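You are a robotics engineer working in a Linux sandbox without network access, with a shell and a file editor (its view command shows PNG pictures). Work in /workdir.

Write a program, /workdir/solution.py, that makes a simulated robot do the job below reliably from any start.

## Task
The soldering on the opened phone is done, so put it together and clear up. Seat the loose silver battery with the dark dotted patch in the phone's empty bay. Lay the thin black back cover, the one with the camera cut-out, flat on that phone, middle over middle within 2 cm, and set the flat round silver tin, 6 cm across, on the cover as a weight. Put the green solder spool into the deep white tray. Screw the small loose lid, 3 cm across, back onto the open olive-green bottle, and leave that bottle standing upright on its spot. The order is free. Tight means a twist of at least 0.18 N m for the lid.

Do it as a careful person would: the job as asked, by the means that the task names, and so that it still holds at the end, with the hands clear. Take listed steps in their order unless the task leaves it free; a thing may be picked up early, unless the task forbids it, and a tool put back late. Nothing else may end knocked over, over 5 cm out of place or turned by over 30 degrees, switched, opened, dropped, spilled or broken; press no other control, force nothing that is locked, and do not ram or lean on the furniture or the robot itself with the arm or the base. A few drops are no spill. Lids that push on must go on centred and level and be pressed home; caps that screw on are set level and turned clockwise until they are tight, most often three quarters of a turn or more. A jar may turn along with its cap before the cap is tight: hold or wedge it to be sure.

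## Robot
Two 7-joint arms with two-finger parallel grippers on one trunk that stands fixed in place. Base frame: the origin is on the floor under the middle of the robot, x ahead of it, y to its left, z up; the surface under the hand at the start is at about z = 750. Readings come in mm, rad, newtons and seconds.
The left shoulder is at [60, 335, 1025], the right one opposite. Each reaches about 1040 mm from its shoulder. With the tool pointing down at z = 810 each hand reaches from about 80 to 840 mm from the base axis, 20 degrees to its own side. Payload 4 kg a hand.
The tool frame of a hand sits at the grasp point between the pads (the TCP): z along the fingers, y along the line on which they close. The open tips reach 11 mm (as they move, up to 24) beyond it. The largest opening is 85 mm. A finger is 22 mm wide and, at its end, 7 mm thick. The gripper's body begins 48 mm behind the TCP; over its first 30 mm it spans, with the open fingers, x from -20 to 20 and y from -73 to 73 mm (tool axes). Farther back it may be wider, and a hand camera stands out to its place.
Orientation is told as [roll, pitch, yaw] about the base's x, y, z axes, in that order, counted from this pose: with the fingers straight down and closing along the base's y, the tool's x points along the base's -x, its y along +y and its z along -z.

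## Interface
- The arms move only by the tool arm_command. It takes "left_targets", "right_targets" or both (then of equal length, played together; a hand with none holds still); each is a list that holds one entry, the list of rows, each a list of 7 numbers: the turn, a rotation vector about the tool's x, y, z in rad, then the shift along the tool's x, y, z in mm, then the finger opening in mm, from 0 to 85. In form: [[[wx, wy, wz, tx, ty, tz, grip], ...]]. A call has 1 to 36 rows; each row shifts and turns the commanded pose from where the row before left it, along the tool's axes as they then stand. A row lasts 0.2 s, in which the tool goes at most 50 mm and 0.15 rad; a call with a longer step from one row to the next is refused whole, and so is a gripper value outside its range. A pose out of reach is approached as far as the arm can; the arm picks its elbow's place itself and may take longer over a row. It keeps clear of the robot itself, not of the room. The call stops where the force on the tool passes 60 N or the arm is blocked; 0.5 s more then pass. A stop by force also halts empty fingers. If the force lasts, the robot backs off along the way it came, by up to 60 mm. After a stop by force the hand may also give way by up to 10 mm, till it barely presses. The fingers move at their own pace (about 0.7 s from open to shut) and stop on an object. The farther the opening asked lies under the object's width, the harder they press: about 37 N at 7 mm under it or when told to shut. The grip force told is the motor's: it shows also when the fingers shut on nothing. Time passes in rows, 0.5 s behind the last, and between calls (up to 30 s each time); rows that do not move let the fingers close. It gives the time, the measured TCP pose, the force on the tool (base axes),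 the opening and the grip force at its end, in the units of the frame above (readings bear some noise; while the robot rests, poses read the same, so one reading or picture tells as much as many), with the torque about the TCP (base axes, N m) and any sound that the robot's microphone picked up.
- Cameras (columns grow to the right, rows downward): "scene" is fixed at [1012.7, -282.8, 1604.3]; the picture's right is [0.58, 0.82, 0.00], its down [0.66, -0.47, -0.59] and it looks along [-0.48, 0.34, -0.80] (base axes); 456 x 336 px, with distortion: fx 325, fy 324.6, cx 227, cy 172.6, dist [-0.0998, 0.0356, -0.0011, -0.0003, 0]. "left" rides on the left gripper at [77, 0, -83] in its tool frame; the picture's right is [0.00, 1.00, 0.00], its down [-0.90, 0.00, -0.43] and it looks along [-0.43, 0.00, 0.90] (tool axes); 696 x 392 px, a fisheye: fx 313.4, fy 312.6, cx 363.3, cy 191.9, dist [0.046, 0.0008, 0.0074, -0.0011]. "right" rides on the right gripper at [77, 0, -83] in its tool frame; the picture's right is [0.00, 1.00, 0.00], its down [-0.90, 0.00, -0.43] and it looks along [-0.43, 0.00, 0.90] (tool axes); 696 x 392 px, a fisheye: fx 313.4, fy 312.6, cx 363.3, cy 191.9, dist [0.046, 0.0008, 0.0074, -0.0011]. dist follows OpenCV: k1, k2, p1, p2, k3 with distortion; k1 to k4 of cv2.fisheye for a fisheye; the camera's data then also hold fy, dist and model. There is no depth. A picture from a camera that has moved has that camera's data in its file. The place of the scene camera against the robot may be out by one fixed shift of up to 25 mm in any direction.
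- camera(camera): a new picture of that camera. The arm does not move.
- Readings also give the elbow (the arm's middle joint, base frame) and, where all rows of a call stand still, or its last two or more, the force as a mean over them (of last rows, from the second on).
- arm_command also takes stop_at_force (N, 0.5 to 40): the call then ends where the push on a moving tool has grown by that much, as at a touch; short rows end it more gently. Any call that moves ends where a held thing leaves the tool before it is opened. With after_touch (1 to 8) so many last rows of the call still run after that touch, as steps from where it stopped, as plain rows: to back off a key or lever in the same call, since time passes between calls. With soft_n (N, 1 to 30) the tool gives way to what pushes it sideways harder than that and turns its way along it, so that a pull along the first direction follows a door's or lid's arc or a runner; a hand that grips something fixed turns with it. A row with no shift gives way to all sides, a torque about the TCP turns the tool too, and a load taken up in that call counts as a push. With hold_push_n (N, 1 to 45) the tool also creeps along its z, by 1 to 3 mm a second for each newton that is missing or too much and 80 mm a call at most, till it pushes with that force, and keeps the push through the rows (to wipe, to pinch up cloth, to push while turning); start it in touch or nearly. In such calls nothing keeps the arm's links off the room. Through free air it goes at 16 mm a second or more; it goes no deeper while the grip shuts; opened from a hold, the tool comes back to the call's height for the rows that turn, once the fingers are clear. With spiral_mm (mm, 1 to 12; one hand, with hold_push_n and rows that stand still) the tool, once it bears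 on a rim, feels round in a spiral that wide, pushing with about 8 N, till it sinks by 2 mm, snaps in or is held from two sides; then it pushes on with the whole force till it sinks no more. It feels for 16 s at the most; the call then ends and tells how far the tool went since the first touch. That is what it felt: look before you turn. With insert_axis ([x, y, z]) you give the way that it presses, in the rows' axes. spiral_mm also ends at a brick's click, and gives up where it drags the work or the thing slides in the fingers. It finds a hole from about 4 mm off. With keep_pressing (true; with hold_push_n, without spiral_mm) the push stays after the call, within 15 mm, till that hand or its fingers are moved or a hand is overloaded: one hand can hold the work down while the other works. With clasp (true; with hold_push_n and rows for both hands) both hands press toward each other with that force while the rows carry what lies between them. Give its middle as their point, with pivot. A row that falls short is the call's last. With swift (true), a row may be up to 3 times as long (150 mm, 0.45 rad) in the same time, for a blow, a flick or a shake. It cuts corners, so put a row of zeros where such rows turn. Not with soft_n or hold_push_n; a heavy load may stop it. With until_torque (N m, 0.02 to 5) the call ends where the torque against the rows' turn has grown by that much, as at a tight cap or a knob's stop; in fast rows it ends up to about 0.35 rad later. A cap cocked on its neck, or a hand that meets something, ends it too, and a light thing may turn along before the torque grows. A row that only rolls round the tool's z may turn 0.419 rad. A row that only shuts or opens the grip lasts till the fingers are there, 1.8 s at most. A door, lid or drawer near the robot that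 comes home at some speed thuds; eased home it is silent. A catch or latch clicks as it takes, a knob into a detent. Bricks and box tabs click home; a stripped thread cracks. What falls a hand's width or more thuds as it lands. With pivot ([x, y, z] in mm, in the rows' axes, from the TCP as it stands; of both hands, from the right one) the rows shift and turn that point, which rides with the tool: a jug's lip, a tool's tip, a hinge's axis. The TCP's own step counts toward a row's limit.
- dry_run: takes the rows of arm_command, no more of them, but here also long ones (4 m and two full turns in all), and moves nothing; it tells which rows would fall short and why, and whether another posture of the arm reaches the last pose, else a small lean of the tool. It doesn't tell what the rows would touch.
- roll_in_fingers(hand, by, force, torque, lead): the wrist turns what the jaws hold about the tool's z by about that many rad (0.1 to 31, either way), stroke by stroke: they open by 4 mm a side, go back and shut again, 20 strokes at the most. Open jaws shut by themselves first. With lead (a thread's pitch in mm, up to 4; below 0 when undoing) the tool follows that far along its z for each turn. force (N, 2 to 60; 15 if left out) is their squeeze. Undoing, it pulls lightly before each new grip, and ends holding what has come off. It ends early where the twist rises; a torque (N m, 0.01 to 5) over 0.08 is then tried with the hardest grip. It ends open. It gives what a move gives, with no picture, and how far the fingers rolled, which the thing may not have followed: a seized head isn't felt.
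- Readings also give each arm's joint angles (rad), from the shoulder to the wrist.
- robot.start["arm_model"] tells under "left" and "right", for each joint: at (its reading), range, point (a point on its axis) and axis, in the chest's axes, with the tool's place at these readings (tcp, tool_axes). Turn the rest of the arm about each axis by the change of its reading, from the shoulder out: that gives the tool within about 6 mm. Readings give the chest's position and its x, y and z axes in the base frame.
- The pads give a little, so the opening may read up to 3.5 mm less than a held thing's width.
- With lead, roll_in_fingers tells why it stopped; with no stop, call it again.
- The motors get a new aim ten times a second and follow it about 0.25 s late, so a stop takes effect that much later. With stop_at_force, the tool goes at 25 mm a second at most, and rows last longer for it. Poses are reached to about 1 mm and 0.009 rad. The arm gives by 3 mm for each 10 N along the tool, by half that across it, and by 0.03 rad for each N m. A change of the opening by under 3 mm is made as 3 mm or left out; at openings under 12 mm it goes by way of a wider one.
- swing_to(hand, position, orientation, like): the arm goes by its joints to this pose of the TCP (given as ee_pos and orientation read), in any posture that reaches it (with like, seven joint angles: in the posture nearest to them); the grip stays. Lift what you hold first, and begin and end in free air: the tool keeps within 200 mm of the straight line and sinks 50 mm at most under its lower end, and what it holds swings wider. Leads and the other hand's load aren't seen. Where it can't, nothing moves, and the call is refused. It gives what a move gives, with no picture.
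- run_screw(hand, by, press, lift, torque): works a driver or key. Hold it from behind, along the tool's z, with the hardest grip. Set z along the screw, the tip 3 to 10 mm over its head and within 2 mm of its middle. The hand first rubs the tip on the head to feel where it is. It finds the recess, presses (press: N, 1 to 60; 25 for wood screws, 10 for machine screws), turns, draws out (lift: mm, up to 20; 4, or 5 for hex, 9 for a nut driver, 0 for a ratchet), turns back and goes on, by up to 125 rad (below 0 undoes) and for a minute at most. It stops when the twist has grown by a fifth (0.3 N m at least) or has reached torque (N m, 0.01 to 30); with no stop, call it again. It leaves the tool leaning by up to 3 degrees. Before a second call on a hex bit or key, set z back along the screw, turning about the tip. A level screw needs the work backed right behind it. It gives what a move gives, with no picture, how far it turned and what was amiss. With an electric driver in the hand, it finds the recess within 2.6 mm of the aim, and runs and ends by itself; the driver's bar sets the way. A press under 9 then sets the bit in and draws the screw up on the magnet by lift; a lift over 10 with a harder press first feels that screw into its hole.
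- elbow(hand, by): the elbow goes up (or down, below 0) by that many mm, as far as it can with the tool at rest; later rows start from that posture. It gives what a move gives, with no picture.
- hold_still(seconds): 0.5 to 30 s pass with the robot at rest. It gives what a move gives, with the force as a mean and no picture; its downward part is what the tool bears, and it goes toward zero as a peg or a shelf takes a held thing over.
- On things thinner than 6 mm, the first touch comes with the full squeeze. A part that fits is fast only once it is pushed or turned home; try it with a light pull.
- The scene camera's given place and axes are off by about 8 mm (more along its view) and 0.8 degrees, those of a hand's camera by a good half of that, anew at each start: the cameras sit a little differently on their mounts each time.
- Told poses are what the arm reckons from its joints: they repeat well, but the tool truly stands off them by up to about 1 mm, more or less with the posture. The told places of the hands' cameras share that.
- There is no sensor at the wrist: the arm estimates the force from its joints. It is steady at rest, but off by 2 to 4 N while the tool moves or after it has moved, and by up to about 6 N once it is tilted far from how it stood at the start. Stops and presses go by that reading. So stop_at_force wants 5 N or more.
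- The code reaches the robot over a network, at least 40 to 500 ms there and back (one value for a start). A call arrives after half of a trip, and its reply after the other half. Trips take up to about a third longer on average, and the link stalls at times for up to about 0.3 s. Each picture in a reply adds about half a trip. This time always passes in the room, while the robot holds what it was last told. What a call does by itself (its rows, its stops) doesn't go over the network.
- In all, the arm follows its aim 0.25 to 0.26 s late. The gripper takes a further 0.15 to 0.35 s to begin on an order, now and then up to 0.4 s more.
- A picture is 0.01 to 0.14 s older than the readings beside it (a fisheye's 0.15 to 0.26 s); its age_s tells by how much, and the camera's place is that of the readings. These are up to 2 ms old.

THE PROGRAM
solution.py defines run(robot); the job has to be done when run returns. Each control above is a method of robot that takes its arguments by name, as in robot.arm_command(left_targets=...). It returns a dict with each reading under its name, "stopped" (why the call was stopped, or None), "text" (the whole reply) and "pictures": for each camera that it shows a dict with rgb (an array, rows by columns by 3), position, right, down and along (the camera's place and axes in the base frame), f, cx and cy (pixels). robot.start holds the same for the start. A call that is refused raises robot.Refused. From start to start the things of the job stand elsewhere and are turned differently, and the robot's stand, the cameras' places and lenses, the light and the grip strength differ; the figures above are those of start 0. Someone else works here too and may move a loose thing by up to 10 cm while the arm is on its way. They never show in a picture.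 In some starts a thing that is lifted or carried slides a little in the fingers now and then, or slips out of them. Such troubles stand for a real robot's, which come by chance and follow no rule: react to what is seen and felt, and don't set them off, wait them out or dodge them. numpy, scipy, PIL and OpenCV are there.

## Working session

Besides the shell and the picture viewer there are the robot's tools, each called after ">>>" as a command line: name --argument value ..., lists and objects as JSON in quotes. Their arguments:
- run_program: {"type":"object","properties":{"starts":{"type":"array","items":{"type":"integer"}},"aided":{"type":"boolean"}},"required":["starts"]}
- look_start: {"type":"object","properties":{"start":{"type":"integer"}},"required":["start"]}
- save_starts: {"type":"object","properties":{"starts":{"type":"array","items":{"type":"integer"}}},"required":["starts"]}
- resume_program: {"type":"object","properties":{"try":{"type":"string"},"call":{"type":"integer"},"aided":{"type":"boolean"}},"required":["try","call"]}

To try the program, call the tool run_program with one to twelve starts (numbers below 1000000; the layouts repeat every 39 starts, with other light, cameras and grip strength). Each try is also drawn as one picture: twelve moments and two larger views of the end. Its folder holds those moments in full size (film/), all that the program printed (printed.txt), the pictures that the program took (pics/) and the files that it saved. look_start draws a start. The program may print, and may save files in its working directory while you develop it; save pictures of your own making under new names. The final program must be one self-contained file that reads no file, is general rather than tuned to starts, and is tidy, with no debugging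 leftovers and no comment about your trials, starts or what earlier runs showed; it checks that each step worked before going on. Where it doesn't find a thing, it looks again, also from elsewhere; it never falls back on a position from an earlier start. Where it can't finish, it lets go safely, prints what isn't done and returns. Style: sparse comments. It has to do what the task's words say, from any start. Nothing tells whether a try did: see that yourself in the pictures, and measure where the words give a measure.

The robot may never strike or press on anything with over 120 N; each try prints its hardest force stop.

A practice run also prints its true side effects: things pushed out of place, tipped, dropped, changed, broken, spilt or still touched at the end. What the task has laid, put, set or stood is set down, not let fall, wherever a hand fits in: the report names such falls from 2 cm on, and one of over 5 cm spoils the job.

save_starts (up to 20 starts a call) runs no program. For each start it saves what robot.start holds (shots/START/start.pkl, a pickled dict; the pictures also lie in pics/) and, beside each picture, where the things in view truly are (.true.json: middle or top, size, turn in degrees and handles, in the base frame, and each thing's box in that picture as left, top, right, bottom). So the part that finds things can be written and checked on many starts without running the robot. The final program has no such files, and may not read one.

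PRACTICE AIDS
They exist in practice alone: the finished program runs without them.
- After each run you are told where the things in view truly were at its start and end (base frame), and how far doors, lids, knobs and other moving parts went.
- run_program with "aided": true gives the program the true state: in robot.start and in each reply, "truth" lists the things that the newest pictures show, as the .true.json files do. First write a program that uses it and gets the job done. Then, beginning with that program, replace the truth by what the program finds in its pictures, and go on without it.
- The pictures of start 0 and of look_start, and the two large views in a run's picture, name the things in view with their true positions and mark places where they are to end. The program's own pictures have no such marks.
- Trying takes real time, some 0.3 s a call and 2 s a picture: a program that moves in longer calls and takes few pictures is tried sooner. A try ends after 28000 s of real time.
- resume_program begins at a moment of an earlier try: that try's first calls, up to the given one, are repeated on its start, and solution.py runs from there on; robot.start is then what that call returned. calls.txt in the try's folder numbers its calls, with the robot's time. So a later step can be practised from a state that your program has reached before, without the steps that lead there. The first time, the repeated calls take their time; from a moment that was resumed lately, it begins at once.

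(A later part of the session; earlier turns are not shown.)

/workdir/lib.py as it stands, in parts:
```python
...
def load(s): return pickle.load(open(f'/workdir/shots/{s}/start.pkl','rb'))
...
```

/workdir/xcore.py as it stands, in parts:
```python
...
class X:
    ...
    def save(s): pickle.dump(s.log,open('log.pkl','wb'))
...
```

```bash
cd /workdir && ls runs | tail -8; for i in 0 1 2 3; do echo "#### $i"; d=$(ls -d runs/02[1-4]_start$i); ls $d | head -20 | tr '\n' ' '; echo; grep "LOC\|=====\|!!!\|left the tool" $d/trace.txt | cut -c1-150 | sed -n '9,200p' | head -70; done
```

```text
017_start21
018_start0
019_start0
020_start0
021_start0
021_start1
021_start2
021_start3
#### 0
cal.pkl calls.txt film film.png log.pkl pics printed.txt solution.py trace.txt 
     LOC lid 6 0.97 [360.4 100.3] 0.0 z762.5 err [0.4 0.3] 0.0 ztrue [752.0, 763.0] tilt 0 
===== stow_spool
     LOC spool 1 0.98 [480.4 192.4] 0.0 z778.0 err [0.4 0.4] 0.0 ztrue [752.0, 778.0] tilt 0 
     LOC tray 1 0.91 [ 675.8 -182.4] 90.1 z782.0 err [-3.2  0.6] -179.9 ztrue [750.0, 782.0] tilt 0 
     LOC spool 1 0.99 [ 677.1 -182.8] 0.0 z779.0 err [1.1 0.2] 0.0 ztrue [754.0, 780.0] tilt 0 
===== seat_battery
     LOC phone 1 0.98 [374.2 -36. ] -89.8 z759.0 err [0.2 1. ] 0.2 ztrue [752.0, 760.0] tilt 0 
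     LOC phone 1 0.98 [374.2 -36. ] -89.7 z759.0 err [0.2 1. ] 0.3 ztrue [752.0, 760.0] tilt 0 
     LOC battery 1 0.99 [564.8 220.4] -89.8 z756.0 err [ 0.8 -0.6] 0.2 ztrue [752.0, 756.0] tilt 0 
     LOC battery 1 0.97 [374.9 -55.4] -89.8 z797.8 err [ 0.9 -0.4] 0.2 ztrue [794.0, 798.0] tilt 0 
!!!!! let_go the phone is not where it was
     LOC phone 1 0.98 [374.2 -35.8] -89.8 z759.0 err [0.2 1.2] 0.2 ztrue [752.0, 760.0] tilt 0 
     LOC phone 1 0.98 [374.2 -35.8] -89.7 z759.0 err [0.2 1.2] 0.3 ztrue [752.0, 760.0] tilt 0 
     LOC battery 1 0.99 [565.8 220.8] -90.0 z756.1 err [ 0.8 -0.2] 0.0 ztrue [752.0, 756.0] tilt 0 
     LOC battery 1 0.94 [374.4 -55.9] -89.6 z797.1 err [0.4 0.1] -0.6 ztrue [793.0, 797.0] tilt 0 
     LOC phone 1 0.97 [374.4 -35.8] -89.8 z759.0 err [0.4 1.2] 0.2 ztrue [752.0, 760.0] tilt 0 
     LOC battery 1 0.98 [376.1 -53.9] -89.4 z759.0 err [1.1 1.1] 0.6 ztrue [755.0, 764.0] tilt 5 
     LOC phone 1 0.97 [374.6 -36. ] -89.8 z759.0 err [0.6 1. ] 0.2 ztrue [752.0, 760.0] tilt 0 
     LOC battery 1 0.98 [374.5 -56.1] -89.4 z759.0 err [ 0.5 -0.1] 0.6 ztrue [755.0, 759.0] tilt 0 
===== lay_cover
     LOC cover 1 0.92 [500.2  54.4] -85.5 z765.5 err [0.2 1.4] -0.5 ztrue [763.0, 767.0] tilt 0 
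     LOC cover 1 0.91 [374.1 -35.3] -90.1 z797.3 err [0.1 0.7] -0.1 ztrue [795.0, 800.0] tilt 0 
     LOC cover 1 0.96 [374.6 -35.6] -89.4 z761.5 err [0.6 1.4] -0.4 ztrue [760.0, 764.0] tilt 0 
===== weigh_cover
     LOC tin 1 0.97 [871.2 208.6] 0.0 z764.0 err [ 1.2 -0.4] 0.0 ztrue [750.0, 765.0] tilt 0 
     LOC tin 1 0.99 [374.4 -34.1] 0.0 z775.5 err [ 1.4 -0.1] 0.0 ztrue [762.0, 777.0] tilt 0 
===== fetch_bottle
     LOC bottle 1 0.98 [702.   -1.4] 0.0 z833.0 err [ 1.  -0.4] 0.0 ztrue [750.0, 833.0] tilt 0 
     LOC bottle 1 0.92 [657.6 216.3] 0.0 z833.2 err [ 1.6 -0.7] 0.0 ztrue [750.0, 833.0] tilt 0 
===== start_lid
     LOC bottle 1 0.97 [656.9 216.6] 0.0 z833.2 err [ 0.9 -0.4] 0.0 ztrue [750.0, 833.0] tilt 0 
     LOC lid 1 0.98 [360.6  99.9] 0.0 z762.5 err [ 0.6 -0.1] 0.0 ztrue [752.0, 763.0] tilt 0 
     LOC lid 1 0.00 [635.8 170.8] 0.0 z868.1 err [275.8  70.8] 0.0 ztrue [753.0, 765.0] tilt 1 LOW
!!!!! let_go the lid does not sit well in the fingers
     LOC bottle 1 0.97 [657.8 215.8] 0.0 z833.2 err [ 0.8 -0.2] 0.0 ztrue [750.0, 833.0] tilt 0 
     LOC lid 1 0.98 [360.3 100.5] 0.0 z761.9 err [0.3 0.5] 0.0 ztrue [752.0, 763.0] tilt 0 
     LOC lid 1 0.00 [636.  169.8] 0.0 z870.6 err [276.   69.8] 0.0 ztrue [753.0, 764.0] tilt 1 LOW
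!!!!! let_go the lid does not sit well in the fingers
     LOC bottle 1 0.98 [659.4 214.6] 0.0 z833.2 err [ 0.4 -0.4] 0.0 ztrue [750.0, 833.0] tilt 0 
     LOC lid 1 0.98 [360.7 101.6] 0.0 z761.6 err [0.7 0.6] 0.0 ztrue [752.0, 763.0] tilt 0 
     LOC lid 1 0.00 [635.3 170.4] 0.0 z871.6 err [274.3  68.4] 0.0 ztrue [753.0, 764.0] tilt 0 LOW
!!!!! let_go the lid does not sit well in the fingers
     LOC bottle 1 0.97 [661.2 213.4] 0.0 z833.2 err [ 0.2 -0.6] 0.0 ztrue [750.0, 833.0] tilt 0 
     LOC lid 1 0.98 [363.  102.4] 0.0 z760.9 err [0.  1.4] 0.0 ztrue [752.0, 763.0] tilt 0 
     LOC lid 1 0.00 [638. 168.] 0.0 z868.9 err [275.  66.] 0.0 ztrue [753.0, 765.0] tilt 1 LOW
!!!!! let_go the lid does not sit well in the fingers
===== return_bottle
     LOC bottle 1 0.90 [663.7 212.1] 0.0 z833.2 err [1.7 0.1] 0.0 ztrue [750.0, 833.0] tilt 0 
     LOC bottle 1 0.98 [702.  -2.] 0.0 z833.3 err [1. 0.] 0.0 ztrue [750.0, 833.0] tilt 0 
#### 1
cal.pkl calls.txt film film.png log.pkl pics printed.txt solution.py trace.txt 
     LOC lid 6 0.97 [359.9  99.2] 0.0 z762.5 err [-0.1 -0.8] 0.0 ztrue [752.0, 763.0] tilt 0 
===== stow_spool
     LOC spool 1 0.99 [431.3 208.9] 0.0 z778.0 err [ 0.3 -0.1] 0.0 ztrue [752.0, 778.0] tilt 0 
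     LOC tray 1 0.87 [ 675.  -182.2] 90.0 z782.0 err [-4.   0.8] -180.0 ztrue [750.0, 782.0] tilt 0 
     LOC spool 1 0.99 [ 673.8 -182.9] 0.0 z779.0 err [-0.2 -0.9] 0.0 ztrue [754.0, 780.0] tilt 0 
===== seat_battery
     LOC phone 1 0.97 [373.8 -36.8] -89.8 z759.0 err [-0.2  0.2] 0.2 ztrue [752.0, 760.0] tilt 0 
     LOC phone 1 0.98 [374.  -36.8] -89.7 z759.0 err [0.  0.2] 0.3 ztrue [752.0, 760.0] tilt 0 
     LOC battery 1 0.99 [539.8 214.8] -82.1 z756.0 err [ 0.8 -1.2] -0.1 ztrue [752.0, 756.0] tilt 0 
52 t103 l go<carry<lay_on_phone [491.0, 133.1, 811.7] F [-0.1, 0.2, 0.3] g 54.1 q  stopped in row 4 (left hand): the held thing left the tool; the com
!!!!! let_go the left arm did not get there (stopped in row 4 (left hand): the held thing left the tool; the commanded pose is now the measured one)
     LOC battery 2 0.97 [511.3 173.1] -83.3 z756.0 err [ 0.3 -0.9] -0.3 ztrue [752.0, 771.0] tilt 9 
     LOC phone 1 0.98 [374.4 -36.8] -89.8 z759.0 err [0.4 0.2] 0.2 ztrue [752.0, 760.0] tilt 0 
     LOC phone 1 0.98 [374.2 -36.4] -89.8 z759.0 err [0.2 0.6] 0.2 ztrue [752.0, 760.0] tilt 0 
     LOC battery 1 0.82 [511.9 176.7] -81.4 z756.0 err [0.9 2.7] 1.6 ztrue [752.0, 771.0] tilt 9 LOW
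     LOC battery 1 0.83 [375.1 -54.1] -90.4 z798.0 err [2.1 2.9] -0.4 ztrue [793.0, 807.0] tilt 6 LOW
     LOC phone 1 0.98 [374.4 -36.8] -89.7 z759.0 err [0.4 0.2] 0.3 ztrue [752.0, 760.0] tilt 0 
     LOC battery 1 0.97 [373.9 -56.5] -89.6 z759.0 err [0.9 0.5] -0.6 ztrue [755.0, 763.0] tilt 3 
     LOC phone 1 0.97 [374.4 -37. ] -89.7 z759.0 err [0.4 0. ] 0.3 ztrue [752.0, 760.0] tilt 0 
     LOC battery 1 0.96 [374.3 -57.5] -89.6 z759.0 err [ 0.3 -1.5] 0.4 ztrue [755.0, 759.0] tilt 0 
===== lay_cover
     LOC cover 1 0.90 [498.   51.2] -88.1 z765.5 err [1.  0.2] -1.1 ztrue [763.0, 767.0] tilt 0 
     LOC cover 1 0.89 [373.8 -37.2] -89.5 z796.4 err [-0.2  0.8] -0.5 ztrue [794.0, 799.0] tilt 0 
     LOC cover 1 0.95 [373.6 -37.2] -89.4 z761.5 err [-0.4 -0.2] -0.4 ztrue [760.0, 764.0] tilt 0 
===== weigh_cover
     LOC tin 1 0.98 [649.8 204.7] 0.0 z764.0 err [ 0.8 -1.3] 0.0 ztrue [750.0, 765.0] tilt 0 
118 t208 l go<carry<weigh_cover [649.4, 203.4, 818.0] F [-2.3, 1.8, -1.7] g 45.6 q  stopped in row 3 (left hand): the held thing left the tool; the co
!!!!! let_go the left arm did not get there (stopped in row 3 (left hand): the held thing left the tool; the commanded pose is now the measured one)
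     LOC tin 2 0.96 [648.3 195. ] 0.0 z764.0 err [ 0.3 -1. ] 0.0 ztrue [750.0, 765.0] tilt 0 
     LOC tin 1 0.98 [648.1 194.7] 0.0 z764.0 err [ 0.1 -1.3] 0.0 ztrue [750.0, 765.0] tilt 0 
     LOC tin 1 0.99 [374.  -36.6] 0.0 z775.5 err [ 1.  -0.6] 0.0 ztrue [762.0, 777.0] tilt 0 
===== fetch_bottle
     LOC bottle 1 0.98 [844.5  45.6] 0.0 z833.0 err [ 1.5 -1.4] 0.0 ztrue [750.0, 833.0] tilt 0 
     LOC bottle 1 0.90 [658.6 212.2] 0.0 z833.0 err [ 1.6 -0.8] 0.0 ztrue [750.0, 833.0] tilt 0 
===== start_lid
     LOC bottle 1 0.97 [657.4 211.9] 0.0 z833.0 err [ 0.4 -1.1] 0.0 ztrue [750.0, 833.0] tilt 0 
     LOC lid 1 0.98 [360.7  99.4] 0.0 z762.5 err [ 0.7 -0.6] 0.0 ztrue [752.0, 763.0] tilt 0 
     LOC lid 1 0.00 [635.4 166.5] 0.0 z869.5 err [275.4  66.5] 0.0 ztrue [753.0, 764.0] tilt 1 LOW
!!!!! let_go the lid does not sit well in the fingers
     LOC bottle 1 0.98 [659.2 210.3] 0.0 z833.0 err [ 0.2 -1.7] 0.0 ztrue [750.0, 833.0] tilt 0 
     LOC lid 1 0.98 [360.8  99.2] 0.0 z761.7 err [ 0.8 -0.8] 0.0 ztrue [752.0, 763.0] tilt 0 
     LOC lid 1 0.00 [637.6 165.2] 0.0 z869.9 err [276.6  65.2] 0.0 ztrue [753.0, 764.0] tilt 1 LOW
!!!!! let_go the lid does not sit well in the fingers
     LOC bottle 1 0.98 [661.5 208.9] 0.0 z833.0 err [ 0.5 -1.1] 0.0 ztrue [750.0, 833.0] tilt 0 
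     LOC lid 1 0.98 [361.2  99. ] 0.0 z761.4 err [0.2 0. ] 0.0 ztrue [752.0, 763.0] tilt 0 
     LOC lid 1 0.26 [647.8 169.7] 0.0 z869.5 err [286.8  70.7] 0.0 ztrue [753.0, 764.0] tilt 1 LOW
!!!!! let_go the lid does not sit well in the fingers
     LOC bottle 1 0.98 [664.2 207.3] 0.0 z833.0 err [ 1.2 -1.7] 0.0 ztrue [750.0, 833.0] tilt 0 
     LOC lid 1 0.99 [360.5  98.6] 0.0 z757.8 err [-1.5  0.6] 0.0 ztrue [752.0, 763.0] tilt 0 
!!!!! let_go something is in the way beside the lid
===== return_bottle
     LOC bottle 1 0.87 [665.  207.5] 0.0 z833.0 err [ 2.  -1.5] 0.0 ztrue [750.0, 833.0] tilt 0 
     LOC bottle 1 0.97 [843.6  42.8] 0.0 z833.0 err [ 1.6 -1.2] 0.0 ztrue [750.0, 833.0] tilt 0 
#### 2
cal.pkl calls.txt film film.png log.pkl pics printed.txt solution.py trace.txt 
     LOC lid 6 0.97 [359.1 150.7] 0.0 z762.5  
===== stow_spool
     LOC spool 1 0.99 [448.  255.6] 0.0 z778.0 err [1.  0.6] 0.0 ztrue [752.0, 778.0] tilt 0 
     LOC tray 1 0.72 [ 774.4 -164.6] 92.6 z782.0 err [-3.6  2.4] -179.4 ztrue [750.0, 782.0] tilt 0 LOW
     LOC spool 1 0.98 [ 777.  -162.7] 0.0 z779.0 err [1.  0.3] 0.0 ztrue [754.0, 780.0] tilt 0 
===== seat_battery
     LOC phone 1 0.97 [373.8  12.8] -89.7 z759.0 err [-0.2 -0.2] 0.3 ztrue [752.0, 760.0] tilt 0 
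     LOC phone 1 0.97 [374.   12.8] -89.7 z759.0 err [-0.  -0.2] 0.3 ztrue [752.0, 760.0] tilt 0 
     LOC battery 1 0.99 [548.  252.6] 175.8 z756.0 err [ 1.  -0.4] -0.2 ztrue [752.0, 756.0] tilt 0 
51 t108 l go<carry<lay_on_phone [548.0, 252.7, 811.5] F [-0.4, -0.3, 1.4] g 56.0 q  stopped in row 3 (left hand): the held thing left the tool; the co
!!!!! let_go the left arm did not get there (stopped in row 3 (left hand): the held thing left the tool; the commanded pose is now the measured one)
     LOC battery 2 0.99 [549.2 251.3] 176.7 z756.0 err [1.2 0.3] 0.7 ztrue [752.0, 756.0] tilt 0 
     LOC phone 1 0.96 [374.4  13. ] -89.8 z759.0 err [0.4 0. ] 0.2 ztrue [752.0, 760.0] tilt 0 
     LOC phone 1 0.96 [374.8  13.2] -89.9 z759.0 err [0.8 0.2] 0.1 ztrue [752.0, 760.0] tilt 0 
     LOC battery 1 0.99 [549.2 250.7] 176.5 z756.0 err [ 1.2 -0.3] 0.5 ztrue [752.0, 756.0] tilt 0 
     LOC battery 1 0.97 [375.3  -7.3] -90.4 z797.9 err [ 1.3 -0.3] -0.4 ztrue [794.0, 798.0] tilt 0 
!!!!! let_go the phone is not where it was
     LOC phone 1 0.95 [374.8  13.2] -89.8 z759.0 err [0.8 0.2] 0.2 ztrue [752.0, 760.0] tilt 0 
     LOC phone 1 0.96 [374.8  13.4] -89.7 z759.0 err [0.8 0.4] 0.3 ztrue [752.0, 760.0] tilt 0 
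     LOC battery 1 0.99 [549.  250.5] 176.5 z756.4 err [1.  0.5] 0.5 ztrue [752.0, 756.0] tilt 0 
     LOC battery 1 0.97 [378.3  -7.5] -89.6 z796.8 err [ 1.3 -0.5] -0.6 ztrue [792.0, 797.0] tilt 0 
!!!!! let_go the phone is not where it was
     LOC phone 1 0.97 [374.8  13.6] -89.7 z759.0 err [0.8 0.6] 0.3 ztrue [752.0, 760.0] tilt 0 
     LOC phone 1 0.97 [374.8  13.8] -89.7 z759.0 err [0.8 0.8] 0.3 ztrue [752.0, 760.0] tilt 0 
     LOC battery 1 0.99 [549.  251.1] 177.1 z756.6 err [1.  0.1] 0.1 ztrue [752.0, 756.0] tilt 0 
     LOC battery 1 0.97 [377.5  -7.9] -89.8 z797.2 err [1.5 0.1] 0.2 ztrue [792.0, 797.0] tilt 0 
!!!!! let_go the phone is not where it was
===== fetch_bottle
     LOC bottle 1 0.99 [691.2 226.9] 0.0 z833.0 err [ 1.2 -0.1] 0.0 ztrue [750.0, 833.0] tilt 0 
===== start_lid
     LOC bottle 1 0.99 [691.3 226.8] 0.0 z833.0 err [ 1.3 -0.2] 0.0 ztrue [750.0, 833.0] tilt 0 
     LOC lid 1 0.98 [361.2 150.1] 0.0 z762.5 err [1.2 0.1] 0.0 ztrue [752.0, 763.0] tilt 0 
     LOC lid 1 0.00 [666.5 178.5] 0.0 z870.6 err [306.5  28.5] 0.0 ztrue [754.0, 765.0] tilt 0 LOW
!!!!! let_go the lid does not sit well in the fingers
     LOC bottle 1 0.99 [692.8 226. ] 0.0 z833.0 err [ 0.8 -0. ] 0.0 ztrue [750.0, 833.0] tilt 0 
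     LOC lid 1 0.98 [361.6 151.4] 0.0 z761.4 err [0.6 0.4] 0.0 ztrue [752.0, 763.0] tilt 0 
     LOC lid 1 0.19 [653.1 198.9] 0.0 z869.6 err [292.1  47.9] 0.0 ztrue [753.0, 764.0] tilt 0 LOW
!!!!! let_go the lid does not sit well in the fingers
     LOC bottle 1 0.98 [693.1 225.7] 0.0 z833.0 err [ 1.1 -0.3] 0.0 ztrue [750.0, 833.0] tilt 0 
     LOC lid 1 0.99 [362.  151.6] 0.0 z759.7 err [0.  0.6] 0.0 ztrue [752.0, 763.0] tilt 0 
     LOC lid 1 0.82 [672.4 178. ] 0.0 z871.6 err [309.4  27. ] 0.0 ztrue [753.0, 764.0] tilt 1 LOW
     LOC bottle 1 0.98 [694.  219.5] 0.0 z833.0 err [ 1.  -1.5] 0.0 ztrue [750.0, 834.0] tilt 2 
===== tighten_lid
!!!!! let_go the lid does not come tight
     LOC bottle 1 0.95 [693.6 223.2] 0.0 z836.5 err [ 1.6 -0.8] 0.0 ztrue [750.0, 833.0] tilt 0 
===== return_bottle
#### 3
cal.pkl calls.txt film film.png log.pkl pics printed.txt solution.py trace.txt 
     LOC lid 6 0.97 [407.7 101. ] 0.0 z762.5 err [-2.3  1. ] 0.0 ztrue [752.0, 763.0] tilt 0 
===== stow_spool
     LOC spool 1 0.99 [487.1 213. ] 0.0 z778.0 err [-1.9  0. ] 0.0 ztrue [752.0, 778.0] tilt 0 
     LOC tray 1 0.96 [ 769.2 -148.8] 74.4 z782.0 err [-1.8  1.2] 179.4 ztrue [750.0, 782.0] tilt 0 
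     LOC spool 1 0.99 [ 768.9 -148.4] 0.0 z779.0 err [-2.1  0.6] 0.0 ztrue [754.0, 780.0] tilt 0 
===== seat_battery
     LOC phone 1 0.97 [421.6 -35.6] -89.8 z759.0 err [-2.4  1.4] 0.2 ztrue [752.0, 760.0] tilt 0 
     LOC phone 1 0.97 [421.8 -35.6] -89.9 z759.0 err [-2.2  1.4] 0.1 ztrue [752.0, 760.0] tilt 0 
     LOC battery 1 0.98 [598.4 230.4] -90.2 z756.0 err [-1.6  0.4] -0.2 ztrue [752.0, 756.0] tilt 0 
52 t102 l go<carry<lay_on_phone [510.2, 89.0, 811.9] F [0.2, 1.2, -2.0] g 53.9 q  stopped in row 7 (left hand): the held thing left the tool; the comm
!!!!! let_go the left arm did not get there (stopped in row 7 (left hand): the held thing left the tool; the commanded pose is now the measured one)
     LOC battery 2 0.94 [528.  131.5] -94.1 z756.0 err [1.  3.5] 0.9 ztrue [761.0, 775.0] tilt 5 
     LOC phone 1 0.97 [421.6 -35.6] -89.8 z759.0 err [-2.4  1.4] 0.2 ztrue [752.0, 760.0] tilt 0 
     LOC phone 1 0.97 [421.6 -35.6] -89.7 z759.0 err [-2.4  1.4] 0.3 ztrue [752.0, 760.0] tilt 0 
     LOC battery 1 0.63 [521.8 117.9] -96.0 z756.0 err [ -5.2 -10.1] -1.0 ztrue [761.0, 775.0] tilt 5 LOW
     LOC battery 2 0.87 [527.2 129.9] -94.4 z756.0 err [0.2 1.9] 0.6 ztrue [761.0, 775.0] tilt 5 
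     LOC battery 1 0.60 [529.  131.9] -94.1 z756.0 err [2.  3.9] 0.9 ztrue [761.0, 775.0] tilt 5 LOW
     LOC battery 2 0.89 [527.2 130.1] -94.4 z756.0 err [0.2 2.1] 0.6 ztrue [761.0, 775.0] tilt 5 
     LOC battery 1 0.61 [529.  132.5] -94.1 z756.0 err [2.  4.5] 0.9 ztrue [761.0, 775.0] tilt 5 LOW
     LOC battery 2 0.88 [527.2 130.1] -94.4 z756.0 err [0.2 2.1] 0.6 ztrue [761.0, 775.0] tilt 5 
     LOC battery 1 0.60 [529.2 132.1] -94.1 z756.0 err [2.2 4.1] 0.9 ztrue [761.0, 775.0] tilt 5 LOW
     LOC battery 2 0.87 [527.2 130.3] -94.4 z756.0 err [0.2 2.3] 0.6 ztrue [761.0, 775.0] tilt 5 
!!!!! let_go the battery could not be made out from close by
     LOC phone 1 0.97 [421.6 -35.2] -89.9 z759.0 err [-2.4  1.8] 0.1 ztrue [752.0, 760.0] tilt 0 
     LOC phone 1 0.97 [421.6 -35.2] -89.7 z759.0 err [-2.4  1.8] 0.3 ztrue [752.0, 760.0] tilt 0 
     LOC battery 1 0.66 [527.4 117.5] -94.4 z756.0 err [  0.4 -10.5] 0.6 ztrue [761.0, 775.0] tilt 5 LOW
     LOC battery 2 0.89 [527.2 130.1] -94.4 z756.0 err [0.2 2.1] 0.6 ztrue [761.0, 775.0] tilt 5 
     LOC battery 1 0.66 [527.6 117.3] -94.6 z756.0 err [  0.6 -10.7] 0.4 ztrue [761.0, 775.0] tilt 5 LOW
     LOC battery 2 0.90 [527.  130.1] -94.4 z756.0 err [-0.   2.1] 0.6 ztrue [761.0, 775.0] tilt 5 
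     LOC battery 1 0.67 [527.6 117.1] -94.6 z756.0 err [  0.6 -10.9] 0.4 ztrue [761.0, 775.0] tilt 5 LOW
     LOC battery 2 0.91 [527.  129.9] -94.4 z756.0 err [-0.   1.9] 0.6 ztrue [761.0, 775.0] tilt 5 
     LOC battery 1 0.66 [527.6 117.1] -94.4 z756.0 err [  0.6 -10.9] 0.6 ztrue [761.0, 775.0] tilt 5 LOW
     LOC battery 2 0.90 [527.2 129.9] -94.4 z756.0 err [0.2 1.9] 0.6 ztrue [761.0, 775.0] tilt 5 
!!!!! let_go the battery could not be made out from close by
     LOC phone 1 0.97 [422.  -35.6] -89.9 z759.0 err [-2.   1.4] 0.1 ztrue [752.0, 760.0] tilt 0 
     LOC phone 1 0.97 [422.  -35.6] -89.9 z759.0 err [-2.   1.4] 0.1 ztrue [752.0, 760.0] tilt 0 
     LOC battery 1 0.55 [523.2 132.5] -95.6 z756.0 err [-3.8  4.5] -0.6 ztrue [761.0, 775.0] tilt 5 LOW
     LOC battery 2 0.89 [527.  130.1] -94.4 z756.0 err [-0.   2.1] 0.6 ztrue [761.0, 775.0] tilt 5 
     LOC battery 1 0.62 [529.  132.3] -94.1 z756.0 err [2.  4.3] 0.9 ztrue [761.0, 775.0] tilt 5 LOW
     LOC battery 2 0.89 [527.2 130.1] -94.4 z756.0 err [0.2 2.1] 0.6 ztrue [761.0, 775.0] tilt 5 
     LOC battery 1 0.63 [529.2 132.1] -94.1 z756.0 err [2.2 4.1] 0.9 ztrue [761.0, 775.0] tilt 5 LOW
     LOC battery 2 0.89 [527.  129.9] -94.4 z756.0 err [-0.   1.9] 0.6 ztrue [761.0, 775.0] tilt 5 
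     LOC battery 1 0.63 [529.2 132.5] -94.1 z756.0 err [2.2 4.5] 0.9 ztrue [761.0, 775.0] tilt 5 LOW
     LOC battery 2 0.92 [524.2 130.3] -95.0 z756.0 err [-2.8  2.3] 0.0 ztrue [761.0, 775.0] tilt 5 
!!!!! let_go the battery could not be made out from close by
===== fetch_bottle
     LOC bottle 1 0.98 [874.3 245.9] 0.0 z833.0 err [-1.7 -1.1] 0.0 ztrue [750.0, 833.0] tilt 0 
209 t350 l go<carry<move_bottle [877.2, 244.9, 837.3] F [0.1, 0.1, -0.8] g 29.4 q  stopped in row 3 (left hand): the held thing left the tool; the com
!!!!! let_go the left arm did not get there (stopped in row 3 (left hand): the held thing left the tool; the commanded pose is now the measured one)
     LOC bottle 2 0.97 [876.2 245.5] 0.0 z833.0 err [-1.8 -0.5] 0.0 ztrue [750.0, 833.0] tilt 0 
     LOC bottle 1 0.98 [876.2 245.3] 0.0 z833.0 err [-1.8 -0.7] 0.0 ztrue [750.0, 833.0] tilt 0 
     LOC bottle 1 0.92 [704.1 223.6] 0.0 z832.9 err [-0.9 -0.4] 0.0 ztrue [750.0, 833.0] tilt 0 
===== start_lid
     LOC bottle 1 0.98 [703.4 223.7] 0.0 z832.9 err [-1.6 -0.3] 0.0 ztrue [750.0, 833.0] tilt 0 
     LOC lid 1 0.99 [407.9 100.6] 0.0 z762.5 err [-2.1  0.6] 0.0 ztrue [752.0, 763.0] tilt 0 
     LOC lid 1 0.00 [678.8 181.8] 0.0 z868.0 err [  72.8 -158.2] 0.0 ztrue [850.0, 861.0] tilt 0 LOW
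!!!!! let_go the lid does not sit well in the fingers
264 t439 l go<carry<let_go [606.3, 329.8, 821.4] F [0.9, 1.4, 0.9] g 0.0 q  stopped in row 5 (left hand): the held thing left the tool; the comman  
     LOC lid 2 0.95 [605.3 330.6] 0.0 z762.5 err [-1.7 -0.4] 0.0 ztrue [752.0, 763.0] tilt 0 
     LOC bottle 1 0.98 [703.1 224.5] 0.0 z832.9 err [-1.9 -0.5] 0.0 ztrue [750.0, 833.0] tilt 0 
     LOC lid 1 0.99 [605.4 330.2] 0.0 z762.5 err [-1.6 -0.8] 0.0 ztrue [752.0, 763.0] tilt 0 
     LOC lid 1 0.00 [678.9 182.5] 0.0 z869.3 err [  71.9 -148.5] 0.0 ztrue [752.0, 763.0] tilt 0 LOW
!!!!! let_go the lid does not sit well in the fingers
     LOC bottle 1 0.98 [702.4 225.3] 0.0 z832.9 err [-1.6 -0.7] 0.0 ztrue [750.0, 833.0] tilt 0 
     LOC lid 1 0.99 [605.8 330.6] 0.0 z762.8 err [-2.2 -0.4] 0.0 ztrue [752.0, 763.0] tilt 0 
     LOC lid 1 0.00 [678.  183.7] 0.0 z869.9 err [  70.  -147.3] 0.0 ztrue [752.0, 763.0] tilt 0 LOW
!!!!! let_go the lid does not sit well in the fingers
326 t544 l go<release_bottle<let_go [603.9, 331.0, 896.5] F [2.2, 0.2, -1.4] g 0.0 q  stopped in row 4 (left hand): the held thing left the tool; the 
     LOC bottle 1 0.91 [710.2 219.6] 0.0 z832.9 err [-0.8  2.6] 0.0 ztrue [749.0, 835.0] tilt 2 
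     LOC lid 1 0.98 [604.1 332.1] 0.0 z762.8 err [-1.9  0.1] 0.0 ztrue [752.0, 763.0] tilt 0 
```

```bash
cd /workdir && cat pv.py; grep -n "pic \['start_lid" runs/021_start0/trace.txt | head; grep -n "pic \['lay_on_phone" runs/021_start[02]/trace.txt; sed -n '/===== tighten_lid/,$p' runs/021_start2/trace.txt | cut -c1-260
```

```text
import sys,pickle
from ds import *
def run_views(d):
    L=pickle.load(open(f'runs/{d}/log.pkl','rb')); m,w=pickle.load(open(f'runs/{d}/cal.pkl','rb')); rd={}; out={}
    for i,(n,k,r) in enumerate(L):
        rd={**rd,**{a:b for a,b in r.items() if a.startswith(('left_','right_'))}}
        if n=='camera' and k['camera']=='left':
            v=View(r['pictures']['left'],rd['left_finger_gap'],m,w); v.rd=rd; v.truth=r.get('truth',[]); out[i]=v
    return out
if __name__=='__main__':
    ims=[]
    for a in sys.argv[1:]:
        d,ids=a.split(':'); V=run_views(d)
        for i in ids.split(','): ims.append(u8(V[int(i)].image*200))
    sheet(ims,2,'v/a.png')
204:164   pic ['start_lid']
242:198   pic ['start_lid']
280:232   pic ['start_lid']
318:266   pic ['start_lid']
runs/021_start0/trace.txt:70:53   pic ['lay_on_phone', 'seat_battery']
runs/021_start0/trace.txt:97:75   pic ['lay_on_phone', 'seat_battery']
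runs/021_start0/trace.txt:131:102   pic ['lay_on_phone', 'lay_cover']
runs/021_start2/trace.txt:97:75   pic ['lay_on_phone', 'seat_battery']
runs/021_start2/trace.txt:124:97   pic ['lay_on_phone', 'seat_battery']
runs/021_start2/trace.txt:151:119   pic ['lay_on_phone', 'seat_battery']
===== tighten_lid
219 t449 l tighten_lid [692.3, 223.3, 859.6] F [0.3, 0.0, 1.0] g 46.8 q [0.1, 0.9, -0.0, 0.9, 0.0, 1.2, 1.5]  6.004 3
220 t522 l tighten_lid [693.8, 226.0, 871.5] F [-0.2, 1.2, 0.9] g 0.0 q [0.1, 0.9, -0.1, 0.9, 0.0, 1.3, 1.0] the grip shut on nothing 4.66 4
221 t524 l tighten_lid [693.8, 226.0, 871.5] F [-0.2, 1.1, 0.9] g 0.0 q [0.1, 0.9, -0.1, 0.9, 0.0, 1.3, 1.0] the jaws are shut, and hold nothing 0.0 0
222 t527 l tighten_lid [693.8, 226.0, 871.6] F [-0.2, 1.2, 0.9] g 0.0 q [0.1, 0.9, -0.1, 0.9, 0.0, 1.3, 1.0] the jaws are shut, and hold nothing 0.0 0
223 t529 l tighten_lid [693.8, 226.0, 871.6] F [-0.2, 1.1, 1.0] g 0.0 q [0.1, 0.9, -0.1, 0.9, 0.0, 1.3, 1.0] the jaws are shut, and hold nothing 0.0 0
!!!!! let_go the lid does not come tight
224 t531 l set_grip<release_bottle<let_go [693.8, 225.9, 871.5] F [-0.2, 1.2, 0.9] g 50.4 q    
225 t532 l go<release_bottle<let_go [693.5, 226.3, 895.7] F [-0.4, 0.4, -0.4] g 50.4 q    
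226 t534 l go<release_bottle<let_go [594.4, 332.7, 895.3] F [0.1, 0.3, 0.5] g 50.4 q    
227 t535 r set_grip<release_bottle<let_go [687.7, 220.4, 796.6] F [-4.1, 1.3, -1.5] g 85.2 q    
228 t538 r go<release_bottle<let_go [631.8, 171.5, 948.5] F [-3.7, 2.6, -0.7] g 85.2 q    
229 t542 r swing<park_right<release_bottle [729.7, -189.9, 1240.8] F [-1.9, 1.0, -1.6] g 85.2 q [0.2, 0.2, -0.0, 1.5, 0.0, 0.3, -0.0]   
230 t544 l set_grip<let_go<let_go [594.8, 332.1, 895.0] F [0.2, 0.5, 0.4] g 60.4 q    
231 t549 l go<fly<visit [671.4, 170.5, 894.8] F [-0.3, 0.2, 0.3] g 50.4 q    
232 t550 l go<fly<visit [671.3, 170.7, 886.9] F [0.1, 0.7, 0.7] g 50.4 q    
233   pic ['visit', 'over_bottle']
     LOC bottle 1 0.95 [693.6 223.2] 0.0 z836.5 err [ 1.6 -0.8] 0.0 ztrue [750.0, 833.0] tilt 0 
234 t554 l go<fly<regrip_lid [594.2, 335.9, 895.0] F [-0.1, 0.6, 1.0] g 50.4 q    
235 t555 l go<fly<regrip_lid [594.2, 335.9, 894.9] F [-0.2, 0.5, 1.0] g 50.4 q    
236 t559 r swing<steady_bottle<regrip_lid [616.9, 156.1, 957.5] F [-3.2, 2.4, 0.0] g 85.2 q [0.7, 0.8, -0.0, 1.9, -0.0, -0.7, 0.0]   
237 t560 r go<steady_bottle<regrip_lid [638.9, 174.9, 818.9] F [-1.4, 0.9, -2.6] g 85.2 q    
238 t562 r go<steady_bottle<regrip_lid [688.7, 219.4, 796.9] F [-3.0, 2.7, -2.5] g 85.2 q    
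239 t564 r set_grip<steady_bottle<regrip_lid [688.8, 219.6, 797.8] F [-3.0, 3.1, -2.0] g 50.8 q    
240 t567 l go<regrip_lid<tighten_lid [693.0, 224.2, 871.2] F [-0.8, 0.6, 0.6] g 50.4 q    
241 t569 l go<regrip_lid<tighten_lid [693.7, 224.0, 853.2] F [0.1, 1.3, 0.8] g 50.4 q    
242 t582 l tighten_lid [693.8, 224.2, 853.7] F [0.6, 0.8, -0.5] g 47.2 q [0.3, 1.0, 0.4, 0.9, -0.4, 1.3, -1.0] the twist at the wrist rose to the torque asked for 0.017 2
243 t583 l set_grip<release_bottle<tighten_lid [693.8, 224.2, 853.7] F [0.5, 0.9, -0.5] g 50.4 q    
244 t584 l go<release_bottle<tighten_lid [693.2, 223.9, 895.6] F [-0.3, 1.2, 0.6] g 50.4 q    
245 t586 l go<release_bottle<tighten_lid [594.0, 335.8, 895.7] F [0.3, 1.1, 0.7] g 50.4 q    
246 t588 r set_grip<release_bottle<tighten_lid [688.9, 219.2, 797.9] F [-3.2, 1.8, -2.5] g 85.2 q    
247 t590 r go<release_bottle<tighten_lid [635.3, 170.5, 951.1] F [-4.2, 4.3, 0.0] g 85.2 q    
248 t594 r swing<park_right<release_bottle [729.4, -190.6, 1240.3] F [-2.3, 1.7, -2.9] g 85.2 q [0.1, 0.2, -0.1, 1.5, 0.0, 0.3, -0.0]   
===== return_bottle
249 t595 l go [592.8, 335.0, 925.7] F [-0.1, 0.7, -0.2] g 50.4 q    
```

```bash
cd /workdir && sed -n '/^20[5-9] /,/^221 /p' runs/021_start2/trace.txt | cut -c1-220; python - <<'E'
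import pickle
L=pickle.load(open('runs/021_start2/log.pkl','rb'))
for i in (217,218,219,220,242):
    print(i,L[i][0],{k:(v if not k.endswith('targets') else len(v[0])) for k,v in L[i][1].items()}); print(L[i][2]['text'][:700]); print([ (t['name'],t.get('centre'),t.get('yaw')) for t in L[i][2].get('truth',[]) if t['name'] in('lid','flux bottle')])
E
grep -h "tighten\|roll" runs/017_start17/trace.txt runs/01[89]_start0/trace.txt runs/020_start0/trace.txt 2>/dev/null | cut -c1-220 | head -40
```

```text
205 t399 l go<touch<pick [362.2, 151.0, 778.8] F [-0.9, 0.9, 0.5] g 48.4 q    
206 t401 l touch<pick<start_lid [361.9, 152.1, 775.3] F [-1.3, 0.2, 2.1] g 48.4 q  stopped in row 5 (left hand): the force on the tool changed by as much  
207 t402 l go<pick<start_lid [361.5, 151.3, 779.7] F [-0.8, 0.6, -0.2] g 48.4 q    
208 t403 l set_grip<pick<start_lid [362.0, 151.3, 779.5] F [-0.5, 0.2, -0.2] g 31.6 q    
209 t405 l go<carry<start_lid [362.0, 150.8, 880.9] F [-0.1, 0.7, -0.4] g 31.6 q    
210 t409 l go<carry<start_lid [594.1, 337.6, 881.6] F [-0.9, -0.5, 0.0] g 31.6 q    
211 t413 r swing<steady_bottle<start_lid [616.5, 158.4, 958.3] F [-3.1, 3.8, -2.1] g 85.2 q [0.7, 0.8, -0.0, 1.9, -0.0, -0.7, 0.0]   
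212 t415 r go<steady_bottle<start_lid [638.8, 176.9, 818.3] F [-3.7, 4.1, 0.5] g 85.2 q    
213 t417 r go<steady_bottle<start_lid [688.6, 220.9, 796.0] F [-3.5, 4.9, 0.3] g 85.2 q    
214 t418 r set_grip<steady_bottle<start_lid [688.6, 220.9, 796.7] F [-3.4, 4.8, 0.6] g 51.1 q    
215 t421 l go<start_lid [672.8, 180.1, 891.4] F [2.1, 8.3, 0.4] g 31.6 q    
216   pic ['start_lid']
     LOC lid 1 0.82 [672.4 178. ] 0.0 z871.6 err [309.4  27. ] 0.0 ztrue [753.0, 764.0] tilt 1 LOW
     LOC bottle 1 0.98 [694.  219.5] 0.0 z833.0 err [ 1.  -1.5] 0.0 ztrue [750.0, 834.0] tilt 2 
217 t423 l go<start_lid [692.8, 215.5, 875.5] F [0.1, 0.1, 0.1] g 31.6 q    
218 t426 l touch<start_lid [695.2, 221.8, 859.7] F [-0.7, -0.3, 0.4] g 31.6 q  stopped in row 11 (left hand): the force on the tool changed by as muc  
===== tighten_lid
219 t449 l tighten_lid [692.3, 223.3, 859.6] F [0.3, 0.0, 1.0] g 46.8 q [0.1, 0.9, -0.0, 0.9, 0.0, 1.2, 1.5]  6.004 3
220 t522 l tighten_lid [693.8, 226.0, 871.5] F [-0.2, 1.2, 0.9] g 0.0 q [0.1, 0.9, -0.1, 0.9, 0.0, 1.3, 1.0] the grip shut on nothing 4.66 4
221 t524 l tighten_lid [693.8, 226.0, 871.5] F [-0.2, 1.1, 0.9] g 0.0 q [0.1, 0.9, -0.1, 0.9, 0.0, 1.3, 1.0] the jaws are shut, and hold nothing 0.0 0
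217 arm_command {'left_targets': 3}
t: 423.0
left_ee_pos: [692.8, 215.5, 875.5]
left_orientation: [0.001, 0.002, -1.985]
left_wrist_force: [0.1, 0.1, 0.1]
left_torque: [-0.2, -0.11, -0.35]
left_finger_gap: 31.6
left_gripper_force: 34.6
left_joint angles: [0.499, 1.045, 0.902, 0.934, -0.754, 1.433, -0.967]
left_elbow: [386.1, 161.1, 1231.0]
right_ee_pos: [688.2, 221.0, 796.7]
right_orientation: [0.016, 1.257, -2.396]
right_wrist_force: [-2.6, 2.6, 1.6]
right_torque: [-0.48, 0.46, -0.32]
right_finger_gap: 51.1
right_gripper_force: 34.9
right_joint angles: [0.709, 1.218, -0.009, 1.44, 0.021, -0.773, 0.003]
right_elbow: [363.0, -77.0, 1169.9]
left joints allow a turn about the tool's z of: [4.538, -2.094]
chest position: [-0.1, 0.
[('flux bottle', [693.0, 225.0, 791.0], -175.0), ('lid', [693.0, 216.0, 855.0], 9.0)]
218 arm_command {'left_targets': 16, 'stop_at_force': 6}
t: 426.0
left_ee_pos: [695.2, 221.8, 859.7]
left_orientation: [0.001, 0.002, -1.985]
left_wrist_force: [-0.7, -0.3, 0.4]
left_torque: [0.1, -0.29, 0.01]
left_finger_gap: 31.6
left_gripper_force: 34.2
left_joint angles: [0.489, 1.063, 0.888, 0.948, -0.757, 1.403, -0.953]
left_elbow: [390.0, 162.9, 1225.0]
right_ee_pos: [688.3, 220.9, 796.7]
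right_orientation: [0.016, 1.257, -2.398]
right_wrist_force: [-2.5, 2.7, 1.3]
right_torque: [-0.49, 0.46, -0.35]
right_finger_gap: 51.1
right_gripper_force: 35.0
right_joint angles: [0.709, 1.218, -0.009, 1.44, 0.021, -0.773, 0.003]
right_elbow: [363.0, -77.0, 1169.9]
left joints allow a turn about the tool's z of: [4.538, -2.269]
chest position: [-0.1, 0.
[('flux bottle', [693.0, 225.0, 791.0], -175.0), ('lid', [696.0, 222.0, 839.0], 9.0)]
219 roll_in_fingers {'hand': 'left', 'by': 6.0, 'force': 20, 'torque': 0.3, 'lead': 3}
t: 448.8
left_ee_pos: [692.3, 223.3, 859.6]
left_orientation: [-0.005, 0.0, 1.437]
left_wrist_force: [0.3, 0.0, 1.0]
left_mean force: [0.09, 0.11, 1.02]
left_torque: [0.02, -0.07, -0.38]
left_finger_gap: 46.8
left_gripper_force: 0.1
left_joint angles: [0.148, 0.949, -0.042, 0.949, 0.035, 1.239, 1.52]
left_elbow: [399.0, 285.1, 1269.9]
right_ee_pos: [688.3, 221.0, 796.7]
right_orientation: [0.014, 1.259, -2.398]
right_wrist_force: [-3.4, 3.6, -0.4]
right_mean force: [-3.01, 3.45, -0.2]
right_torque: [-0.28, 0.11, -0.72]
right_finger_gap: 51.1
right_gripper_force: 34.8
right_joint angles: [0.709, 1.218, -0.009, 1.438, 0.021, -0.773, 0.003]
right_elbow: [363.0, -77.0, 1169.9]
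chest position: [-
[('flux bottle', [693.0, 225.0, 791.0], -175.0), ('lid', [693.0, 225.0, 834.0], 32.0)]
220 roll_in_fingers {'hand': 'left', 'by': 6.0, 'force': 20, 'torque': 0.3, 'lead': 3}
t: 522.3
left_ee_pos: [693.8, 226.0, 871.5]
left_orientation: [0.01, 0.01, 1.995]
left_wrist_force: [-0.2, 1.2, 0.9]
left_mean force: [-0.23, 1.19, 0.89]
left_torque: [-0.16, -0.17, -0.13]
left_finger_gap: 0.0
left_gripper_force: 28.0
left_joint angles: [0.133, 0.948, -0.054, 0.913, 0.031, 1.283, 0.974]
left_elbow: [399.1, 290.0, 1270.1]
right_ee_pos: [687.7, 220.5, 796.6]
right_orientation: [0.021, 1.276, -2.391]
right_wrist_force: [-3.8, 1.3, -1.0]
right_mean force: [-3.83, 1.34, -1.3]
right_torque: [-0.21, 0.07, -0.27]
right_finger_gap: 50.8
right_gripper_force: 34.9
right_joint angles: [0.709, 1.227, -0.009, 1.443, 0.021, -0.805, 0.005]
right_elbow: [363.9, -77.2, 1166.9]
chest position:
[('flux bottle', [692.0, 224.0, 792.0], -176.0), ('lid', [691.0, 224.0, 831.0], 123.0)]
242 roll_in_fingers {'hand': 'left', 'by': 6.0, 'force': 20, 'torque': 0.3, 'lead': 3}
t: 581.6
left_ee_pos: [693.8, 224.2, 853.7]
left_orientation: [-0.007, -0.005, -2.095]
left_wrist_force: [0.6, 0.8, -0.5]
left_mean force: [0.5, 0.94, -0.46]
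left_torque: [-0.17, 0.12, -0.15]
left_finger_gap: 47.2
left_gripper_force: 0.0
left_joint angles: [0.326, 0.986, 0.424, 0.935, -0.367, 1.29, -1.021]
left_elbow: [396.0, 223.0, 1255.0]
right_ee_pos: [688.7, 219.5, 797.9]
right_orientation: [-0.005, 1.257, -2.419]
right_wrist_force: [-3.7, 2.4, -2.2]
right_mean force: [-3.67, 1.94, -2.25]
right_torque: [-0.18, -0.05, -0.46]
right_finger_gap: 50.0
right_gripper_force: 34.9
right_joint angles: [0.705, 1.215, -0.009, 1.443, 0.023, -0.773, -0.005]
right_elbow: [364.1, -79.1, 1171.8]
chest po
[('flux bottle', [692.0, 223.0, 792.0], 177.0), ('lid', [693.0, 223.0, 831.0], 114.0)]
===== tighten_lid
170 t298 r swing<steady_bottle<tighten_lid [627.8, 164.1, 957.7] F [-0.9, 3.5, -1.6] g 29.9 q [0.7, 0.8, -0.0, 1.8, -0.0, -0.7, 0.0]  
171 t300 r go<steady_bottle<tighten_lid [649.9, 182.4, 819.2] F [-1.5, 2.6, -0.2] g 85.3 q   
172 t302 r go<steady_bottle<tighten_lid [699.3, 226.4, 797.0] F [-3.9, 0.2, -1.2] g 85.3 q   
173 t304 r set_grip<steady_bottle<tighten_lid [699.9, 225.9, 796.6] F [-3.4, -0.2, -1.2] g 50.4 q   
174   pic ['tighten_lid', '_run_code']
175 t305 l go<tighten_lid<_run_code [703.4, 229.1, 870.5] F [-0.7, -0.3, 1.0] g 50.4 q   
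176 t307 l go<tighten_lid<_run_code [706.2, 231.3, 853.7] F [0.2, 0.0, 1.9] g 50.4 q   
177 t321 l tighten_lid<_run_code<_run_module_as_main [705.8, 231.5, 854.3] F [0.2, 0.4, 0.3] g 46.3 q [0.2, 1.0, 0.2, 0.9, -0.2, 1.3, -1.0] the twist at the wrist rose to the torque asked for 0.559
178 t334 l tighten_lid<_run_code<_run_module_as_main [706.0, 231.1, 854.4] F [1.4, 0.4, 0.9] g 47.3 q [0.2, 1.0, 0.2, 0.9, -0.2, 1.3, -0.9] the twist at the wrist rose to the torque asked for 0.035
179 t335 l set_grip<tighten_lid<_run_code [706.0, 231.1, 854.4] F [1.6, 0.4, 0.9] g 50.4 q   
180 t336 l go<draw_back<tighten_lid [706.2, 231.6, 923.9] F [0.9, 1.1, 1.0] g 50.4 q   
181 t338 l go<draw_back<tighten_lid [706.1, 231.8, 924.4] F [0.8, 0.7, 0.5] g 50.4 q   
182 t339 r set_grip<release_bottle<tighten_lid [700.0, 226.8, 797.1] F [-0.4, 1.9, -1.3] g 85.3 q   
183 t342 r go<release_bottle<tighten_lid [646.7, 179.3, 949.9] F [-1.3, 3.7, -0.4] g 85.3 q   
```

```bash
cd /workdir && python pv.py 021_start0:164,53 021_start2:75 021_start0:198
```

```text
(no output)
```

View /workdir/v/a.png

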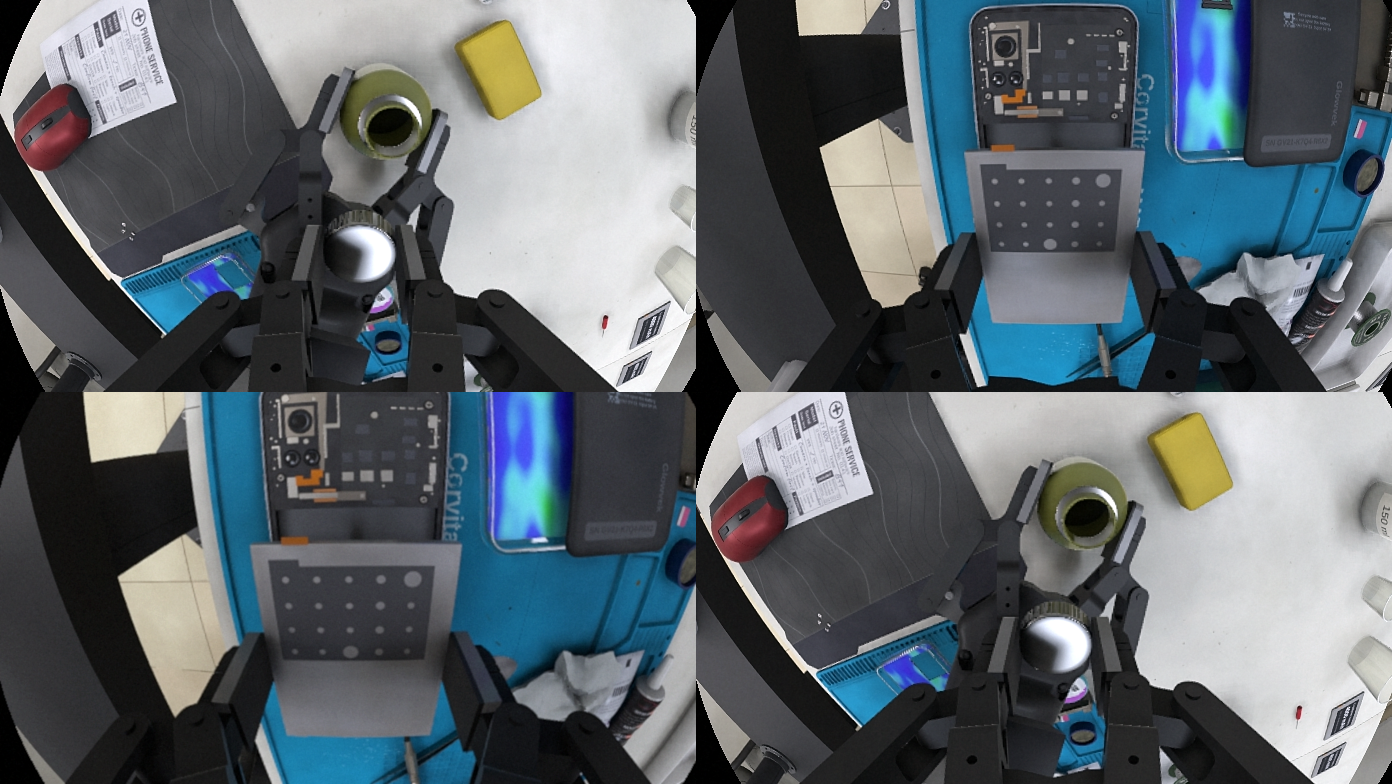

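```bash
cd /workdir && ls runs/021_start2/film; python -c "
from PIL import Image
import glob
for f in sorted(glob.glob('runs/021_start2/film/*'))[:2]: print(f,Image.open(f).size)
print(Image.open('runs/021_start2/film.png').size)"; grep -n "^16[0-4] " runs/021_start0/trace.txt | cut -c1-200; grep -n "^19[4-8] " runs/021_start0/trace.txt | cut -c1-200
```

```text
00_0s.png
01_25s.png
02_62s.png
03_94s.png
04_120s.png
05_155s.png
06_184s.png
07_235s.png
08_291s.png
09_366s.png
10_449s.png
11_595s.png
runs/021_start2/film/00_0s.png (640, 400)
runs/021_start2/film/01_25s.png (640, 400)
(1280, 1000)
200:160 t322 r go<steady_bottle<start_lid [603.8, 167.8, 819.2] F [-1.8, 1.9, 1.2] g 85.2 q    
201:161 t324 r go<steady_bottle<start_lid [652.3, 212.6, 797.1] F [-1.9, 2.3, 2.8] g 85.2 q    
202:162 t326 r set_grip<steady_bottle<start_lid [652.1, 212.5, 798.0] F [-2.1, 2.5, 2.9] g 51.6 q    
203:163 t329 l go<start_lid [635.3, 172.9, 884.9] F [-3.6, 14.2, -1.6] g 31.9 q    
204:164   pic ['start_lid']
238:194 t393 r go<steady_bottle<start_lid [604.8, 166.8, 819.3] F [-4.1, 2.8, 1.9] g 85.2 q    
239:195 t395 r go<steady_bottle<start_lid [653.5, 211.7, 797.8] F [-2.0, 1.5, 1.2] g 85.2 q    
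240:196 t397 r set_grip<steady_bottle<start_lid [653.8, 211.3, 798.0] F [-2.1, 3.0, 2.0] g 51.6 q    
241:197 t400 l go<start_lid [635.3, 171.7, 888.2] F [-1.5, 13.7, 0.7] g 31.6 q    
242:198   pic ['start_lid']
```

```bash
cd /workdir && python -c "
from PIL import Image
im=Image.open('runs/021_start2/film/10_449s.png'); im.resize((1280,800),Image.LANCZOS).save('v/b.png')"
```

```text
(no output)
```

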